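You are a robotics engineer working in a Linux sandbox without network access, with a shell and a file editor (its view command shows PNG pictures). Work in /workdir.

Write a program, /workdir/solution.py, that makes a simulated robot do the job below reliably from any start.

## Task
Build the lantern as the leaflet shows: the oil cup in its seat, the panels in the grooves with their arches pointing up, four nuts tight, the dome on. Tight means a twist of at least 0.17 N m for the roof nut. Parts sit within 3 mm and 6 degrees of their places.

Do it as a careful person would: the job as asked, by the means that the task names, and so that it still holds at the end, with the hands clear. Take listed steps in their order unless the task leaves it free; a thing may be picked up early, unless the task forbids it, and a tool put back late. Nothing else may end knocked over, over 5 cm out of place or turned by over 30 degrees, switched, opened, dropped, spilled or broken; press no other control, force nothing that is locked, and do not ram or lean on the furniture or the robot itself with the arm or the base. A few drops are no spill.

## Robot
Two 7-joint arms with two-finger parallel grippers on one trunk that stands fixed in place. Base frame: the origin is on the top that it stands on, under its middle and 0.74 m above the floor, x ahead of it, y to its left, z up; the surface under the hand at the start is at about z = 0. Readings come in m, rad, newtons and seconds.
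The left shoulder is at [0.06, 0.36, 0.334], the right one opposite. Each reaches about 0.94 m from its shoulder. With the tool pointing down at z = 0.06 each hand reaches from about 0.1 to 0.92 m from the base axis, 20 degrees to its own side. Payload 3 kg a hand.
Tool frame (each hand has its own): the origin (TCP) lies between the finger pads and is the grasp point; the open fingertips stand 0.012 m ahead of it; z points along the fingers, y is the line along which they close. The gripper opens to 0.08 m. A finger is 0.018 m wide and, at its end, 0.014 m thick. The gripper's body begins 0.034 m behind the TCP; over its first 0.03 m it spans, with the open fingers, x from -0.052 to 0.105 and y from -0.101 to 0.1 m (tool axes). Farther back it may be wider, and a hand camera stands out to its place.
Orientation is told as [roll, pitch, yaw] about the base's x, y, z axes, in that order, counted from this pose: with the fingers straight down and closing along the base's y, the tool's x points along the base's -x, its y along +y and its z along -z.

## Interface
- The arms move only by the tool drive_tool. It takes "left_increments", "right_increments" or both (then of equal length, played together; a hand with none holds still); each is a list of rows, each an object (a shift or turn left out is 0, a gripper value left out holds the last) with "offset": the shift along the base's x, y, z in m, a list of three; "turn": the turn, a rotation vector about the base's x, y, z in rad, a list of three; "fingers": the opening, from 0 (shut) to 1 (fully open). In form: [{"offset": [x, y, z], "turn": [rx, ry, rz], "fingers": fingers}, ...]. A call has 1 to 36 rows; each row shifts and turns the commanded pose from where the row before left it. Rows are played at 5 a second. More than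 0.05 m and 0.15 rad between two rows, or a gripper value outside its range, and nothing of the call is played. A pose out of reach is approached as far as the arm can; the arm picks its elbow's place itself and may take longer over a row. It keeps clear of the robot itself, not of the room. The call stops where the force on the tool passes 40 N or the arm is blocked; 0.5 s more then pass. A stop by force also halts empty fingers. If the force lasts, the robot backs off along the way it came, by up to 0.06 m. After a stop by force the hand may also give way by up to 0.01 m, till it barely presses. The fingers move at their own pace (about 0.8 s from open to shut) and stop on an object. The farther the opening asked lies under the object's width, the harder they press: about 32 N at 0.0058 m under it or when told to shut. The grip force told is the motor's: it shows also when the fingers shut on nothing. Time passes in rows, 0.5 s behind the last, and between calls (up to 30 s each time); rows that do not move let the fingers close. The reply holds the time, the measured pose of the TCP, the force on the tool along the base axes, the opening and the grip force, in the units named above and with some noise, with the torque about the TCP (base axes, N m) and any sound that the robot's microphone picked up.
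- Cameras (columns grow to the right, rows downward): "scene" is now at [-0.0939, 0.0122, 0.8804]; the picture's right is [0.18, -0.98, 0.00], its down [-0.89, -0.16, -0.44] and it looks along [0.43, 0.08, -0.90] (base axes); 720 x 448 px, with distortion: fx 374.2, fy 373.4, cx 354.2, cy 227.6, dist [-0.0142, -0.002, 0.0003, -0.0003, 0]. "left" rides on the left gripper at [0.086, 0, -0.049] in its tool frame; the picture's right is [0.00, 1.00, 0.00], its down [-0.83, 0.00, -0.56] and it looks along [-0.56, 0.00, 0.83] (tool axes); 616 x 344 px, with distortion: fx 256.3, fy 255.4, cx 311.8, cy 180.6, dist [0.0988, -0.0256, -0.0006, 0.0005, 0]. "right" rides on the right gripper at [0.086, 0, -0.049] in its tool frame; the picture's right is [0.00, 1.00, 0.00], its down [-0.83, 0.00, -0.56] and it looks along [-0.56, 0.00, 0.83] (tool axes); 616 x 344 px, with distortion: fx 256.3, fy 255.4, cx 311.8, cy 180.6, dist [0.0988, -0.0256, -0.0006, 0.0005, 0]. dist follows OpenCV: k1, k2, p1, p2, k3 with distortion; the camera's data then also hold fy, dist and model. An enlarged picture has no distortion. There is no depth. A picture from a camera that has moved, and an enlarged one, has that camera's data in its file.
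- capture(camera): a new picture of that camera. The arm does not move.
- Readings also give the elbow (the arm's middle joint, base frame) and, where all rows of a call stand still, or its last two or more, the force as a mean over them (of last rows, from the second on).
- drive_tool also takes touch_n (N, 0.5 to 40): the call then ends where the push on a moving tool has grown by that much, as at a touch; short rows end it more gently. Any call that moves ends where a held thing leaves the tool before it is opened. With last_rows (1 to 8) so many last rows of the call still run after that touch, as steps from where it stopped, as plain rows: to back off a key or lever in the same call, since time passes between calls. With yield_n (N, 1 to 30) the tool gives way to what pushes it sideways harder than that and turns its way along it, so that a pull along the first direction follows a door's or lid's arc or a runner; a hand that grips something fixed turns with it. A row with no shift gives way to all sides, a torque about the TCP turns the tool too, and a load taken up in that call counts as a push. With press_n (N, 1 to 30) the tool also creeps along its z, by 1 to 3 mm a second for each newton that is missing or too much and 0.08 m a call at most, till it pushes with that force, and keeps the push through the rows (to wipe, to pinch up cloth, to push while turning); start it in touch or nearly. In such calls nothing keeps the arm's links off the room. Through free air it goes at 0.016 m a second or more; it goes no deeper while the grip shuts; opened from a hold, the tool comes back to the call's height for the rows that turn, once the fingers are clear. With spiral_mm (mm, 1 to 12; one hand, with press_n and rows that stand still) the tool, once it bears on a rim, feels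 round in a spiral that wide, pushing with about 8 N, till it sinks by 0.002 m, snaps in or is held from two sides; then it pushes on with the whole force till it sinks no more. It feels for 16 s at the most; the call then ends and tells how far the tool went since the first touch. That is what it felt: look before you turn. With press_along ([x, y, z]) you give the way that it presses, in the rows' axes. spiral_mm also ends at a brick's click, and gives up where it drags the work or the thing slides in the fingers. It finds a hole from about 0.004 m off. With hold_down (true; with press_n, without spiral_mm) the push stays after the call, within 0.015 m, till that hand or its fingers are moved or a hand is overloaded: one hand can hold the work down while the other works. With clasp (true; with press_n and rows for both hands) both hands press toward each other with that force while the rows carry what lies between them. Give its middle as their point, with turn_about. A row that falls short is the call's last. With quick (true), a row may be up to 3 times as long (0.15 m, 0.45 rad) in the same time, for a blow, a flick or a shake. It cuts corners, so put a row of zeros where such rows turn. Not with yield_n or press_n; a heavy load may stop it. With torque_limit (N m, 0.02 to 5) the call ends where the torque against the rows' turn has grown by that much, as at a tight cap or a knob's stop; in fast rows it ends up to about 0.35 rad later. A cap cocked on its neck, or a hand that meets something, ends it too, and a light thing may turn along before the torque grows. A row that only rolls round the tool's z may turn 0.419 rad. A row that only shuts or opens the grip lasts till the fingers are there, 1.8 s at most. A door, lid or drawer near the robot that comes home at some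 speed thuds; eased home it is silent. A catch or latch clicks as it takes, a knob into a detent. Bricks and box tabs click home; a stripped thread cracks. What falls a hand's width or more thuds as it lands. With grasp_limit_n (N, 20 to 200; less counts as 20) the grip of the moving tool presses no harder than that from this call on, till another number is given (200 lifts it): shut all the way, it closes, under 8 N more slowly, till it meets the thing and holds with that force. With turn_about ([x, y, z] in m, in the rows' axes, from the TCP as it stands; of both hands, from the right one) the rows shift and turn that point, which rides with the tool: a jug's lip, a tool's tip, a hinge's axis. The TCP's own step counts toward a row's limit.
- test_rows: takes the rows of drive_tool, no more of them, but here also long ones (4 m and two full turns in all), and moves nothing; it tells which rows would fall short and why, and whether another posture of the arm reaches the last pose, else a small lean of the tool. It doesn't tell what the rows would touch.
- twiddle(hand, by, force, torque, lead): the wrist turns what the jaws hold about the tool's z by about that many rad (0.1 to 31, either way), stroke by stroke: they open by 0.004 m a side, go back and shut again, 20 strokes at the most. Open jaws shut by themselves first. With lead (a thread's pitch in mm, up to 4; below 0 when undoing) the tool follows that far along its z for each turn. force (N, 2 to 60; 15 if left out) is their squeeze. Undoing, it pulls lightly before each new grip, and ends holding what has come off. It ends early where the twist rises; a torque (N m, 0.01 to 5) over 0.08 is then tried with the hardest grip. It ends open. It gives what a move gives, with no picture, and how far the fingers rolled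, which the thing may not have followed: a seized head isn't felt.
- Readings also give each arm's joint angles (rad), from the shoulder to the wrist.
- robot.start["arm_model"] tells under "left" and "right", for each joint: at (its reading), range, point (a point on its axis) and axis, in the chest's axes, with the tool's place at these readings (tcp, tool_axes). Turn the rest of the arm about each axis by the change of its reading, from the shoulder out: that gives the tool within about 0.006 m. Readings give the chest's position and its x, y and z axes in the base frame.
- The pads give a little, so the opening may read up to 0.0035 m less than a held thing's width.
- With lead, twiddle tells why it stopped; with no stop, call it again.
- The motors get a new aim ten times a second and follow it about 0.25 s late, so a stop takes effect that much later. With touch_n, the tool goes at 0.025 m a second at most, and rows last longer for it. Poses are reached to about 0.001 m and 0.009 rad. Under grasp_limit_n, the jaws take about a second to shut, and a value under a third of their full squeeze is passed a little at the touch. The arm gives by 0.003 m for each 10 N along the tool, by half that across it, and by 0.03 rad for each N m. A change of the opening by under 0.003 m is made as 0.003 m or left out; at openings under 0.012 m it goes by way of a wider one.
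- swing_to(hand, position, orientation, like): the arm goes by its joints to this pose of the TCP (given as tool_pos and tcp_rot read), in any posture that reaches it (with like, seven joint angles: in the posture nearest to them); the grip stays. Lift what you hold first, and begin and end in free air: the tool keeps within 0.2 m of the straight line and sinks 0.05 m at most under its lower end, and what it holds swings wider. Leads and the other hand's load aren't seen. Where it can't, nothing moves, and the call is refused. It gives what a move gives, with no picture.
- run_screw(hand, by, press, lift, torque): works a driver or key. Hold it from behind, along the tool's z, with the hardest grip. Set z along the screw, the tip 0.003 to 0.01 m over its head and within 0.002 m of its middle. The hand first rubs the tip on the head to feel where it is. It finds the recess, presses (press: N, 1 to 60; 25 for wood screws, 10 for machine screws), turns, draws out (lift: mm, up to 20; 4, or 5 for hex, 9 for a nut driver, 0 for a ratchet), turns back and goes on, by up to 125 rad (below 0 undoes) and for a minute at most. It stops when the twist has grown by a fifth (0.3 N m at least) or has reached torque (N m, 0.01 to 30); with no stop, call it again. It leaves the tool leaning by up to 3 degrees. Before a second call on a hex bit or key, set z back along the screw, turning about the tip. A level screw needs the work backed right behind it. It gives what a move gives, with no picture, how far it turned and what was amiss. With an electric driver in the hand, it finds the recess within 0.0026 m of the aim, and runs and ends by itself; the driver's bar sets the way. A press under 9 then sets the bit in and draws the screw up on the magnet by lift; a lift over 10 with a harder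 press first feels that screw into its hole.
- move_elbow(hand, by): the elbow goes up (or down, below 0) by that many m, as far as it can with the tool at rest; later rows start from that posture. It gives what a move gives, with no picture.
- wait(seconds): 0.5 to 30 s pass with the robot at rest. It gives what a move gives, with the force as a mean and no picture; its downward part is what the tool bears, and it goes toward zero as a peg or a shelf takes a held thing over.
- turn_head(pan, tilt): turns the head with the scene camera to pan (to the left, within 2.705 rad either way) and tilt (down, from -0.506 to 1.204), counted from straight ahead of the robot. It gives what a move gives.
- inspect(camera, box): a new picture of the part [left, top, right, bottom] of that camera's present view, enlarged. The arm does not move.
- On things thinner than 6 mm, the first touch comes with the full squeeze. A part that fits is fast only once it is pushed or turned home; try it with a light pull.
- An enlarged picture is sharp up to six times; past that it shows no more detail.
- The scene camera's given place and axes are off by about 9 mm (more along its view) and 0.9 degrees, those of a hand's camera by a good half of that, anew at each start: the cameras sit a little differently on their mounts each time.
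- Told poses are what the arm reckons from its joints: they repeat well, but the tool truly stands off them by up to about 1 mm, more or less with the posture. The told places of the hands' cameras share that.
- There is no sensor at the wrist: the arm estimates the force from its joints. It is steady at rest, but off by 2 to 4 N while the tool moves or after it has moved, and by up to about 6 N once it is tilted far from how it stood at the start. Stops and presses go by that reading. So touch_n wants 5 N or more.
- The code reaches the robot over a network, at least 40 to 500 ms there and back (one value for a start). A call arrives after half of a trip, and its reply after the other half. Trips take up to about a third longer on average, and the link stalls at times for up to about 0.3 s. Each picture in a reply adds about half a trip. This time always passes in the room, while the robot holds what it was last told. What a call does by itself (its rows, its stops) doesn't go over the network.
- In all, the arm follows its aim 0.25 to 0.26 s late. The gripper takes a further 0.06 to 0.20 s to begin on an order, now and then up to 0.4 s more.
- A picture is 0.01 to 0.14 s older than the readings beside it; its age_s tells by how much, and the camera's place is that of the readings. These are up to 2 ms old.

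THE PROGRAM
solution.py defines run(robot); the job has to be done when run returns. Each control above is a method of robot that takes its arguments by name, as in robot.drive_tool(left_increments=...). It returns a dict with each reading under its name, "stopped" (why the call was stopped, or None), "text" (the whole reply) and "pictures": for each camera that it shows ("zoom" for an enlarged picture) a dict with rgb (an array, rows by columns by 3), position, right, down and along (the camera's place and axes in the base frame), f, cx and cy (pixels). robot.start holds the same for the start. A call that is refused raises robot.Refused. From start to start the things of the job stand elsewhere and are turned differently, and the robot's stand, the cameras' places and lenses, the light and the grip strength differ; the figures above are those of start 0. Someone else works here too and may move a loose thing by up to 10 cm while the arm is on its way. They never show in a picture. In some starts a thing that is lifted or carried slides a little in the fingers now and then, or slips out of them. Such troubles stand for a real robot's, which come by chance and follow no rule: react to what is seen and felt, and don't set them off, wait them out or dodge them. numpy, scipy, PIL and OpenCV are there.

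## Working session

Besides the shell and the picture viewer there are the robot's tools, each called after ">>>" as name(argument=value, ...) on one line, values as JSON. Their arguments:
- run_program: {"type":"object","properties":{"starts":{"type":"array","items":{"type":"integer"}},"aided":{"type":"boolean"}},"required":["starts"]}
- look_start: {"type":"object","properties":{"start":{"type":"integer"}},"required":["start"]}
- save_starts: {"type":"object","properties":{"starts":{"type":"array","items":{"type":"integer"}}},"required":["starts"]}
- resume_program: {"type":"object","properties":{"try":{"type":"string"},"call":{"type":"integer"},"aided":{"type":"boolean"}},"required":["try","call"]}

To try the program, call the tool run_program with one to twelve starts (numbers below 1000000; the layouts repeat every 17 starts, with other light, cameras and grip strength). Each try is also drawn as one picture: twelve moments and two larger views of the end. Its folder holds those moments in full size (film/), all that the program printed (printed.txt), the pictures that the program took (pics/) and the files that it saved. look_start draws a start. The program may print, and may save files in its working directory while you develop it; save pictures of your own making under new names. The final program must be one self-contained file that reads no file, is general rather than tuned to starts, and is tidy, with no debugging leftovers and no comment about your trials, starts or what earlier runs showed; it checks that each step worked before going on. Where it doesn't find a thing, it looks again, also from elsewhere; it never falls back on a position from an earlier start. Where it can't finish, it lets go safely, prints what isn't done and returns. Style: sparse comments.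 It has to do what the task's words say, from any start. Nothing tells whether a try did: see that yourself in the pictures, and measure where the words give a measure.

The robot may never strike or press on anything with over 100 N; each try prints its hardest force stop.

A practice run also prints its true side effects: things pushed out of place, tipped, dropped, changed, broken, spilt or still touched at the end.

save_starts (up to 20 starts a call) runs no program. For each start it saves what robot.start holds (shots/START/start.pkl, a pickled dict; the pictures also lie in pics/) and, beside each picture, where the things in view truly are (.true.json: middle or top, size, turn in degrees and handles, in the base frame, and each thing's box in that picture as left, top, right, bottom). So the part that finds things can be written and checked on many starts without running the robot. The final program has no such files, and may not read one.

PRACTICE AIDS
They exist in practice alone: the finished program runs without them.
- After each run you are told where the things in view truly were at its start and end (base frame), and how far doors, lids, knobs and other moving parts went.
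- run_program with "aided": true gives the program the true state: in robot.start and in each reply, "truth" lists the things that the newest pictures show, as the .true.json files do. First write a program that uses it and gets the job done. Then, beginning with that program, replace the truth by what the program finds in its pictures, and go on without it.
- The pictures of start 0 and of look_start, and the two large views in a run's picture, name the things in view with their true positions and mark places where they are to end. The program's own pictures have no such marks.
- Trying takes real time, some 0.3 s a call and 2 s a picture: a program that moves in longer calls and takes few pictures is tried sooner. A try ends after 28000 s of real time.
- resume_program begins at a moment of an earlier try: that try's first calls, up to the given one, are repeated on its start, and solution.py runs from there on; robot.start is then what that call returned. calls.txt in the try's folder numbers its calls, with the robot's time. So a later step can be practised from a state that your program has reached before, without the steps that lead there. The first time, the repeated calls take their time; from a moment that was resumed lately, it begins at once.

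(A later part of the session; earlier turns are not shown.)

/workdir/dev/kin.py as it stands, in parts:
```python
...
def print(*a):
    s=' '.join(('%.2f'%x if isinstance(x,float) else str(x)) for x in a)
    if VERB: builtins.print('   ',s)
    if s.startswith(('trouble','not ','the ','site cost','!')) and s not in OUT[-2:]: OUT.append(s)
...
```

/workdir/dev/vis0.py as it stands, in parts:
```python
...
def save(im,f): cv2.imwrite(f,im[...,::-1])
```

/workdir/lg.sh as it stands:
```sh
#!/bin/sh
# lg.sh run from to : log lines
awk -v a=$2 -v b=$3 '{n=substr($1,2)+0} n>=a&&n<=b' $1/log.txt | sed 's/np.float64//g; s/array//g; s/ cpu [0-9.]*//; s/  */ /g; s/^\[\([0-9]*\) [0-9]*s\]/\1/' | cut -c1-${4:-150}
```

```bash
cd /workdir && ./lg.sh runs/063_start213 361 486 130 | head -130
```

```text
361 choose ('panel', 0.49, 'left', ([ 0.12, -0.03, 0.05, 2.51, 0. , 0.66, -1.33]), 'pinch 0 tilt 0')
361 approach panel 
365 fit v365 panel rack 0.94 mv [-0.8 1.2 0. ] [ 0. 0. -0.1] 
365 fit v365 panel rack 0.95 mv [-0.8 1.2 0. ] [ 0. 0. -0.1] 
367 fit v367 panel 0.83 mv [-0.3 0.3 0. ] [-0.2 2.6 0.3] err [-0.1 0.1 0.5] 0.2 tilt 2.6/3
367 take panel 
376 insert left panel 
377 fit v377 panel* 0.88 mv [ 0. -0.1 0. ] [-0.1 0. 0.2] err [ 0.2 0.7 -0.8] -0.9 tilt 0.2/0
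377 fit v377 panel* 0.84 mv [0. 0. 2.9] [-0. 0. 0.] err [ 0.1 0.7 -0.8] -1.1 tilt 0.1/0
377 fit v377 panel* 0.88 mv [-0. -0.1 0. ] [-0.1 0.1 0.2] err [ 0.2 0.7 -0.8] -0.9 tilt 0.2/0
377 fit v377 panel* 0.70 mv [0. 0. 1.1] [-0. 0. 0.] err [ 0.1 0.7 -10.7] -1.1 tilt 0.1/0
377 fit v377 panel* 0.74 mv [-0. -0.1 0. ] [-0. -0. 0.1] err [ 0.1 0.7 -10.7] -1.0 tilt 0.1/0
377 fit v377 panel* 0.67 mv [0. 0. 1.5] [-0. 0. 0.] err [ 0.1 0.7 -18.3] -1.1 tilt 0.1/0
377 fit v377 panel* 0.70 mv [-0. -0. 0.] [-0. -0. 0.2] err [ 0.1 0.7 -18.3] -1.0 tilt 0.1/0
377 fit v377 panel* 0.85 mv [-0. 0. 0.] [-0. 0. 0.] err [ 0.1 0.7 -0.8] -1.1 tilt 0.1/0
377 fit v377 panel* 0.88 mv [ 0. -0.1 0. ] [-0.1 0. 0.2] err [ 0.2 0.7 -0.8] -0.9 tilt 0.2/0
377 fit v377 base 0.72 mv [-0.5 1.3 0. ] [ 0. 0. -0.2] err [-0.7 1. 0. ] -0.8 tilt 0.0/0
377 fit v377 base 0.72 mv [-0.5 1.3 0. ] [ 0. 0. -0.1] err [-0.7 1. 0. ] -0.7 tilt 0.0/0
380 fit v380 panel* 0.79 mv [ 0.1 -0. 0. ] [-0. -0. 0.2] err [-0.6 1. 0.3] 0.2 tilt 0.4/0
380 fit v380 panel* 0.77 mv [-0. -0. 3.] [-0. 0. 0.] err [-0.6 1. 0.4] 0.0 tilt 0.4/0
380 fit v380 panel* 0.79 mv [ 0.1 -0. 0. ] [-0. -0. 0.2] err [-0.6 1. 0.4] 0.2 tilt 0.4/0
380 fit v380 panel* 0.63 mv [-0. -0. 1.8] [-0. 0. 0.] err [-0.6 1. -8.9] 0.0 tilt 0.4/0
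380 fit v380 panel* 0.66 mv [0.2 0. 0. ] [-0. -0. 0.2] err [-0.5 1. -8.9] 0.2 tilt 0.5/0
380 fit v380 panel* 0.58 mv [-0. -0. 3.6] [-0. 0. 0.] err [ -0.6 1. -15. ] 0.0 tilt 0.4/0
380 fit v380 panel* 0.63 mv [0.2 0. 0. ] [-0. -0. 0.2] err [ -0.5 1. -15. ] 0.2 tilt 0.4/0
380 fit v380 panel* 0.77 mv [ 0. -0.1 0. ] [-0. 0. 0.] err [-0.6 0.9 0.3] 0.0 tilt 0.4/0
380 fit v380 panel* 0.79 mv [ 0.1 -0. 0. ] [-0.1 -0. 0.2] err [-0.5 0.9 0.3] 0.2 tilt 0.4/0
380 fit v380 base 0.74 mv [ 0.2 -0. 0. ] [0. 0. 0.4] err [-0.5 1. 0. ] -0.4 tilt 0.0/0
380 fit v380 base 0.74 mv [ 0.3 -0. 0. ] [0. 0. 0.4] err [-0.5 1. 0. ] -0.4 tilt 0.0/0
381 fit v381 panel* 0.82 mv [-0.1 -0. -0. ] [-0. 0.1 0.2] err [-0.6 1. 0.3] 0.2 tilt 0.3/0
381 fit v381 base 0.70 mv [0.2 0. 0. ] [ 0. 0. -0.1] err [-0.3 1. 0. ] -0.4 tilt 0.0/0
381 fit v381 post 0.85 mv [-0.1 -0.3 -0. ] [-0. -0.1 -0.5] err [-0.8 1. -0.5] -0.4 tilt 0.2/0
381 fit v381 post 0.78 mv [-0.2 -0.1 -0. ] [-0. -0.1 0.3] err [-0.6 0.5 -0.5] -0.6 tilt 0.2/0
386 ## panel left [ 0.5 -0.7 0.4] [-0.1 0.4 1.5]
386 release left panel base 
390 fit v390 base 0.62 mv [-0.5 0. 0. ] [0. 0. 0.2] err [-0.8 1.1 0. ] -0.3 tilt 0.0/0
390 fit v390 base 0.64 mv [-0.4 0. 0. ] [0. 0. 0.2] err [-0.7 1.1 0. ] -0.3 tilt 0.0/0
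390 fit v390 panel 0.27 mv [ 0.2 0.1 -0. ] [-0.1 0.2 -0.1] err [-26. -11.2 4.5] -0.4 tilt 0.3/28
390 fit v390 panel 0.25 mv [0. 0. 0.1] [0. 0. 0.] err [-26.3 -11.4 11.6] -0.3 tilt 0.0/28
390 fit v390 panel 0.26 mv [ 0.1 0. -0.3] [0. 0. 0.] err [-26.3 -11.3 19.2] -0.3 tilt 0.0/28
390 fit v390 panel 0.24 mv [ 0.2 0.1 -4.1] [0. 0. 0.] err [-26.2 -11.3 23.4] -0.3 tilt 0.0/28
390 fit v390 panel 0.31 mv [ 0. -0. 3.2] [0. 0. 0.] err [-26.4 -11.4 38.7] -0.3 tilt 0.0/28
390 fit v390 panel 0.30 mv [-0. -0. 1.6] [0. 0. 0.] err [-26.4 -11.4 45.1] -0.3 tilt 0.0/28
390 fit v390 post 0.73 mv [ 0.1 -0.2 0. ] [ 0. -0.2 -0.6] err [-0.6 -0. -0.5] -0.8 tilt 0.2/0
390 fit v390 post 0.73 mv [ 0.2 -0.2 0. ] [ 0. -0.2 -0.6] err [-0.6 -0. -0.5] -0.8 tilt 0.2/0
390 ## stance [[0.73, 0.0]]
390 fit v390 post 0.62 mv [-0.5 -0.1 -0. ] [-0. -0.3 0.2] err [-1.4 0.9 -0.5] -0.0 tilt 0.3/0
390 fit v390 post 0.62 mv [-0.4 -0.1 -0. ] [-0.1 -0.3 0.3] err [-1.4 0.8 -0.5] -0.0 tilt 0.3/0
390 ## stance [[0.62, 0.0]]
390 fit v390 post 0.85 mv [-0.3 -0.1 0. ] [-0.2 -0. 0.4] err [-1.3 1.1 -0.5] 0.1 tilt 0.2/0
390 fit v390 post 0.85 mv [-0.3 -0.2 0. ] [-0.2 -0.1 0.3] err [-1.3 1. -0.5] 0.1 tilt 0.2/0
390 ## stance [[0.85, 0.0]]
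390 fit v390 post 0.75 mv [-0.1 -0.2 0. ] [-0.1 -0. 0.1] err [-0.9 0.2 -0.5] 0.8 tilt 0.1/0
390 fit v390 post 0.75 mv [-0.1 -0.2 0. ] [-0.1 -0. 0.2] err [-0.9 0.2 -0.5] 0.9 tilt 0.1/0
390 ## stance [[0.75, 0.0]]
390 ## trouble: the panel is not seen in its place
390 recover panel
392 seek panel
409 fit v405 base 0.80 mv [ 2.1 -0.3 0. ] [0. 0. 0.] err [1.3 0.8 0. ] -0.3 tilt 0.0/0
409 fit v405 base 0.81 mv [-0. -0. 0.] [ 0. 0. -0.1] err [1.3 0.7 0. ] -0.3 tilt 0.0/0
409 fit v407 base 0.74 mv [ 1.7 -2.1 0. ] [0. 0. 0.] err [ 0.9 -1. 0. ] -0.3 tilt 0.0/0
409 fit v407 base 0.73 mv [ 0.1 -0.1 -0. ] [ 0. 0. -0.3] err [ 1. -1.2 0. ] -0.5 tilt 0.0/0
409 fit v409 base 0.73 mv [-0. -1. 0.] [0. 0. 0.] err [-0.7 0. 0. ] -0.3 tilt 0.0/0
409 fit v409 base 0.75 mv [-0.1 -0. -0. ] [ 0. 0. -0.3] err [-0.8 0. 0. ] -0.5 tilt 0.0/0
409 fit v405 post rack 0.88 mv [1.7 0.2 0. ] [ 0. 0. -0.] 
409 fit v405 post rack 0.89 mv [0.1 0.1 0. ] [0. 0. 0.3] 
409 fit v407 post rack 0.91 mv [ 2.2 -1.2 0. ] [ 0. 0. -0.] 
409 fit v407 post rack 0.91 mv [ 0. -0.1 0. ] [0. 0. 0.1] 
409 fit v407 panel rack 0.90 mv [ 1. -2.3 0. ] [0. 0. 0.] 
409 fit v407 panel rack 0.91 mv [ 0.1 -0.3 0. ] [ 0. 0. -0.1] 
409 fit v409 panel rack 0.95 mv [ 0.2 -1.1 0. ] [0. 0. 0.] 
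409 fit v409 panel rack 0.95 mv [ 0. -0. 0.] [ 0. 0. -0.] 
409 fit v405 roof 0.69 mv [ 2.3 -1. 0. ] [ 0. 0. -0.] err [-0.2 1.1 0. ] -0.6 tilt 0.0/0
409 fit v405 roof 0.69 mv [0.4 0. 0. ] [0. 0. 0.] err [0.2 1.1 0. ] -0.6 tilt 0.0/0
409 fit v407 roof 0.72 mv [ 2.7 -1.4 0. ] [ 0. 0. -0.] err [0.2 0.7 0. ] -0.6 tilt 0.0/0
409 fit v407 roof 0.72 mv [ 0.1 -0.1 0. ] [ 0. 0. -0.2] err [0.3 0.5 0. ] -0.8 tilt 0.0/0
409 fit v405 nut 0.86 mv [-0.1 0.3 0. ] [ 0. 0. -0.] err [ 1.2 1. -0.3] 0.0 tilt 0.0/0
409 fit v405 nut 0.86 mv [0. 0.1 0. ] [0. 0. 0.] err [ 1.2 1.1 -0.3] 0.0 tilt 0.0/0
409 fit v407 nut 0.41 mv [ 0.2 -0.1 0. ] [0. 0. 0.] err [ 0.2 0.4 -0.3] 0.0 tilt 0.0/0
409 fit v407 nut 0.94 mv [ 1.1 -2.9 0. ] [0. 0. 0.] err [ 1.2 -2.5 -0.3] 0.0 tilt 0.0/0
409 fit v409 nut 0.74 mv [-0.5 0.7 0. ] [ 0. 0. -0.] err [ 0.7 -1.8 -0.3] 0.0 tilt 0.0/0
409 fit v409 nut 0.85 mv [-1.3 0.4 0. ] [0. 0. 0.] err [-0.5 -1.4 -0.3] 0.0 tilt 0.0/0
409 fit v405 nut 0.84 mv [ 0.1 -0.3 0. ] [ 0. 0. -0.] err [ 0.7 1.1 -0.3] 0.0 tilt 0.0/0
409 fit v405 nut 0.85 mv [ 0. -0.1 0. ] [0. 0. 0.] err [ 0.7 1. -0.3] 0.0 tilt 0.0/0
409 fit v409 nut 0.66 mv [-1.2 -0.6 0. ] [ 0. 0. -0.] err [-0.6 0.7 -0.3] 0.0 tilt 0.0/0
409 fit v409 nut 0.89 mv [-1.3 -0.2 0. ] [0. 0. 0.] err [-1.9 0.5 -0.3] 0.0 tilt 0.0/0
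409 fit v405 nut 0.82 mv [ 1. -0.4 0. ] [ 0. 0. -0.] err [ 0.1 0.8 -0.3] 0.0 tilt 0.0/0
409 fit v405 nut 0.84 mv [ 0.4 -0.1 0. ] [0. 0. 0.] err [ 0.5 0.7 -0.3] 0.0 tilt 0.0/0
409 fit v409 nut 0.87 mv [-1.1 -0.5 0. ] [ 0. 0. -0.] err [-2. 0.7 -0.3] 0.0 tilt 0.0/0
409 fit v409 nut 0.88 mv [-0.2 -0.1 0. ] [0. 0. 0.] err [-2.1 0.6 -0.3] 0.0 tilt 0.0/0
409 fit v405 post 0.75 mv [ 0.9 0.1 -0. ] [0.3 0.7 0.7] err [ 1.1 -0.1 -0.5] 0.5 tilt 0.7/0
409 fit v405 post 0.75 mv [ 0.5 0.4 -0. ] [0.5 0.9 0.6] err [ 0.8 0. -0.5] 0.3 tilt 1.0/0
409 fit v407 post 0.52 mv [ 0.4 -0.7 -0. ] [0.9 0.7 0.3] err [ 0.5 -1.4 -0.5] -0.0 tilt 1.1/0
409 fit v407 post 0.56 mv [-0.3 0.1 0. ] [ 1.4 1.3 -0.6] err [ 0.4 -1.2 -0.5] -0.8 tilt 1.9/0
409 fit v409 post 0.74 mv [ 0.2 -1. -0. ] [ 0.2 -0.2 -1.5] err [-0.5 -1.1 -0.5] -1.7 tilt 0.3/0
409 fit v409 post 0.74 mv [ 0.4 -1. -0. ] [ 0.2 -0.3 -1.3] err [-0.5 -1.1 -0.5] -1.6 tilt 0.4/0
409 ## stance [[0.75, 0.0], [0.56, 0.0], [0.74, 0.0]]
409 fit v405 post 0.78 mv [ 0.4 -0.4 -0. ] [ 0.3 0.6 -0.2] err [ 0.3 0.2 -0.5] -0.5 tilt 0.6/0
409 fit v405 post 0.78 mv [ 0. -0.3 -0. ] [ 0.4 0.8 -0.1] err [ 0.2 0.2 -0.5] -0.3 tilt 0.9/0
409 fit v407 post 0.70 mv [ 1.2 -1.3 -0. ] [0.9 0.1 0.7] err [ 0.6 -1.3 -0.5] 0.5 tilt 0.9/0
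409 fit v407 post 0.69 mv [ 1.3 -0.9 -0. ] [ 1.1 -0. 1. ] err [ 0.6 -1.1 -0.5] 0.7 tilt 1.1/0
409 fit v409 post 0.52 mv [-0.3 -0.4 -0. ] [ 0.7 -0.4 0.2] err [-1.4 -0.2 -0.5] -0.1 tilt 0.8/0
409 fit v409 post 0.53 mv [0. 0.1 0. ] [ 1. -0.7 -0.4] err [-1.4 -0. -0.5] -0.6 tilt 1.2/0
409 ## stance [[0.78, 0.0], [0.7, 0.0], [0.53, 0.0]]
409 fit v405 post 0.83 mv [ 0.7 -0.4 -0. ] [ 0.1 0.6 -0.2] err [ 0.3 0.5 -0.5] -0.5 tilt 0.6/0
409 fit v405 post 0.82 mv [ 0.3 -0.5 -0. ] [ 0.1 0.8 -0.3] err [ 0.1 0.4 -0.5] -0.5 tilt 0.8/0
409 fit v407 post 0.68 mv [ 1. -0.8 -0. ] [0.9 0.2 0.2] err [ 0.3 -0.7 -0.5] -0.1 tilt 0.9/0
409 fit v407 post 0.69 mv [ 1. -0.2 -0. ] [1.2 0.1 0.2] err [ 0.3 -0.4 -0.5] -0.0 tilt 1.2/0
409 fit v409 post 0.83 mv [-0.3 -0.8 -0. ] [ 0.2 -0.4 0.5] err [-1.6 0.1 -0.5] 0.2 tilt 0.4/0
409 fit v409 post 0.84 mv [-0.1 -0.8 -0. ] [ 0.1 -0.5 0.5] err [-1.5 0.1 -0.5] 0.2 tilt 0.5/0
409 ## stance [[0.83, 0.0], [0.69, 0.0], [0.84, 0.0]]
409 fit v405 post 0.84 mv [ 0.6 -0.1 -0. ] [ 0.1 0.7 -0.8] err [ 0.5 0. -0.5] -0.1 tilt 0.7/0
409 fit v405 post 0.83 mv [ 0.1 -0. -0. ] [ 0.2 1. -0.8] err [ 0.3 0. -0.5] -0.0 tilt 1.0/0
409 fit v407 post 0.86 mv [ 1.2 -0.6 -0. ] [ 0.7 0.2 -0.4] err [ 0.5 -1.1 -0.5] 0.3 tilt 0.7/0
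409 fit v407 post 0.86 mv [ 1.1 -0. -0. ] [ 1.1 0.2 -0.4] err [ 0.5 -0.9 -0.5] 0.4 tilt 1.1/0
409 fit v409 post 0.71 mv [ 0.2 -0.3 0. ] [ 0.3 -0.3 -0.8] err [-0.9 -0.4 -0.5] -0.0 tilt 0.4/0
409 fit v409 post 0.71 mv [ 0.4 -0.2 0. ] [ 0.4 -0.4 -0.7] err [-0.8 -0.4 -0.5] 0.0 tilt 0.5/0
409 ## stance [[0.84, 0.0], [0.86, 0.0], [0.71, 0.0]]
409 candidates (([0.38, 0.07, 0.04]), [405, 407, 409])
409 merit 0.05 (0.24 -0.38) [383. 71. 58.] tilt 0 err [-26.6 -11.5 4.3] -0.7 tilt 0.2/28
409 merit 0.17 (0.23 -0.13) [394. 74. 57.] tilt 14 err [-15.9 -9.2 2.8] -0.6 tilt 13.6/28
409 merit 0.55 (0.55 0.00) [413. 87. 50.] tilt 155 err [ 3. 4.3 -4.5] 1.4 tilt 155.2/28
409 merit 0.55 (0.55 0.00) [413. 87. 50.] tilt 155 err [ 2.8 4.4 -4.3] 1.2 tilt 155.2/28
409 merit 0.52 (0.52 0.00) [412. 89. 51.] tilt 156 err [ 1.6 6.1 -3.4] -0.8 tilt 156.2/28
409 merit 0.56 (0.56 0.00) [412. 89. 50.] tilt 157 err [ 2.3 5.6 -3.5] -0.3 tilt 156.8/28
409 merit 0.49 (0.49 0.00) [413. 88. 48.] tilt 26 err [ 2.7 5.5 -5.5] 0.1 tilt 25.6/28
409 merit 0.52 (0.52 0.00) [413. 87. 49.] tilt 25 err [ 2.8 4.1 -4.7] 1.8 tilt 25.2/28
409 merit 0.52 (0.52 0.00) [411. 89. 51.] tilt 25 err [ 0.6 6.3 -3.3] -0.3 tilt 24.5/28
409 merit 0.46 (0.46 0.00) [411. 89. 50.] tilt 24 err [ 1.5 5.5 -3.7] -0.6 tilt 24.3/28
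409 merit 0.34 (0.34 0.00) [433. 262. 24.] tilt 92 err [ 30.7 137.5 -35.3] -26.8 tilt 92.4/0
```

```bash
cd /workdir && python3 - <<'E'
from PIL import Image
import glob
ims=[]
for s in range(212,224):
    im=Image.open(f'runs/059_start{s}/film.png').convert('RGB')
    ims.append(im)
print(ims[0].size)
W=Image.new('RGB',(640*3,400*4))
for i,im in enumerate(ims):
    W.paste(im.crop((640,600,1280,1000)),((i%3)*640,(i//3)*400))
W.save('v/ends.png')
E
./lg.sh runs/063_start213 410 486 140 | grep -v ' fit \| merit \|stance' | head -60
```

```text
(1280, 1000)
444 candidates (([0.38, 0.07, 0.04]), [440, 442, 444])
451 candidates (([0.42, 0.09, 0. ]), [447, 449, 451])
458 candidates (([0.27, 0.25, 0. ]), [454, 456, 458])
466 candidates (([ 0.45, 0.28, -0. ]), [462, 464, 466])
466 ## votes [0.04 0.04]
466 choose ('panel', inf)
466 make_room panel
466 lay_down panel 
466 choose ('panel', 5.3)
466 lay_down panel 
466 choose ('panel', inf)
466 clear_round panel
466 rake panel
466 ## trouble: no hand can bring the panel to its place
466 recover panel
468 choose ('panel', inf)
468 make_room panel
468 lay_down panel 
468 choose ('panel', 5.3)
468 lay_down panel 
468 choose ('panel', inf)
468 clear_round panel
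468 rake panel
468 ## trouble: no hand can bring the panel to its place
468 recover panel
470 choose ('panel', inf)
470 make_room panel
470 lay_down panel 
470 choose ('panel', 5.3)
470 lay_down panel 
470 choose ('panel', inf)
470 clear_round panel
470 rake panel
470 ## trouble: no hand can bring the panel to its place
470 recover panel
472 choose ('panel', inf)
472 make_room panel
472 lay_down panel 
472 choose ('panel', 5.3)
472 lay_down panel 
472 choose ('panel', inf)
472 clear_round panel
472 rake panel
472 ## trouble: no hand can bring the panel to its place
472 recover panel
474 choose ('panel', inf)
474 make_room panel
474 lay_down panel 
474 choose ('panel', 5.3)
474 lay_down panel 
474 choose ('panel', inf)
474 clear_round panel
474 rake panel
474 ## trouble: no hand can bring the panel to its place
474 recover panel
476 choose ('panel', inf)
476 make_room panel
476 lay_down panel 
476 choose ('panel', 5.3)
476 lay_down panel 
```

View /workdir/v/ends.png

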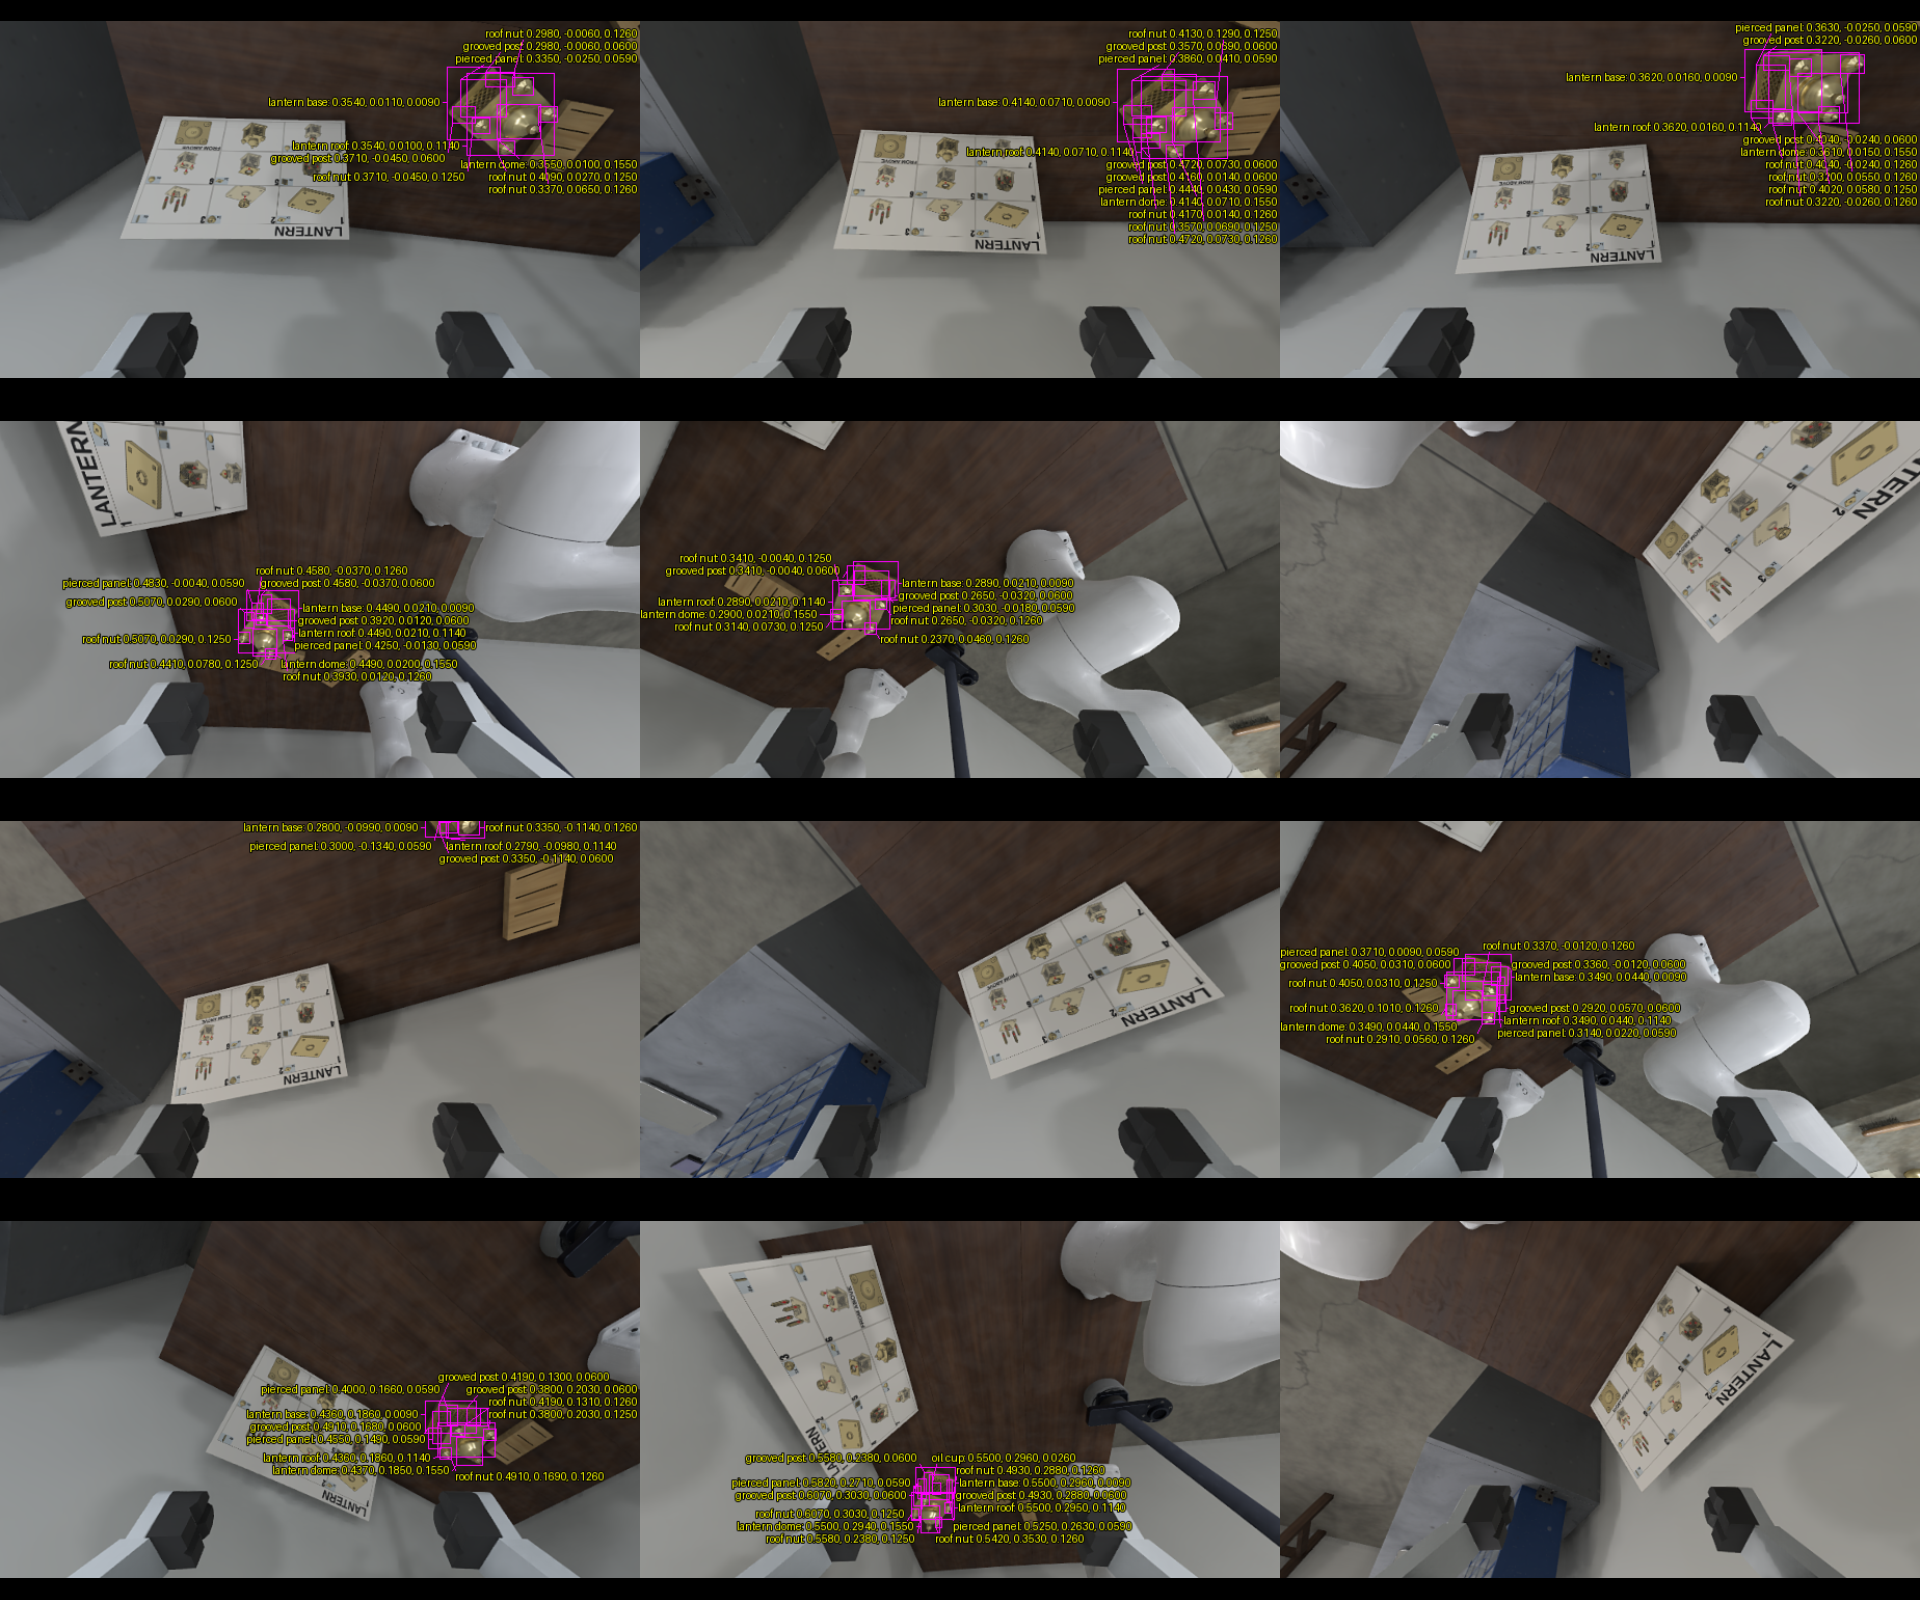

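```bash
cd /workdir && python3 - <<'E'
from PIL import Image
import glob
W=Image.new('RGB',(640*3,400*4))
for i,s in enumerate(range(212,224)):
    im=Image.open(sorted(glob.glob(f'runs/059_start{s}/film/*'))[-1]).convert('RGB')
    W.paste(im,((i%3)*640,(i//3)*400))
W.save('v/ends.png')
E
for s in $(seq 212 223); do echo "$s: $(tail -n 2 runs/059_start$s/printed.txt | tr '\n' '|' | cut -c1-150)"; done
```

```text
212: trouble: the nut is not where it was|
213: trouble: the panel does not go into its place|trouble: the dome is not where it was|
214: trouble: stopped (left hand): the held thing left the tool; the commanded pose is now the measured one|
215: 
216: 
217: trouble: the nut is not where it was|
218: 
219: trouble: stopped (left hand): the held thing left the tool; the commanded pose is now the measured one|trouble: the nut is not where it was|
220: trouble: stopped (left hand): the held thing left the tool; the commanded pose is now the measured one|trouble: the nut cannot be brought to its place
221: trouble: the nut has slipped in the fingers|trouble: stopped in row 2 (left hand): the held thing left the tool; the commanded pose is now the measure
222: trouble: the roof is not where it was|
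223: 
```

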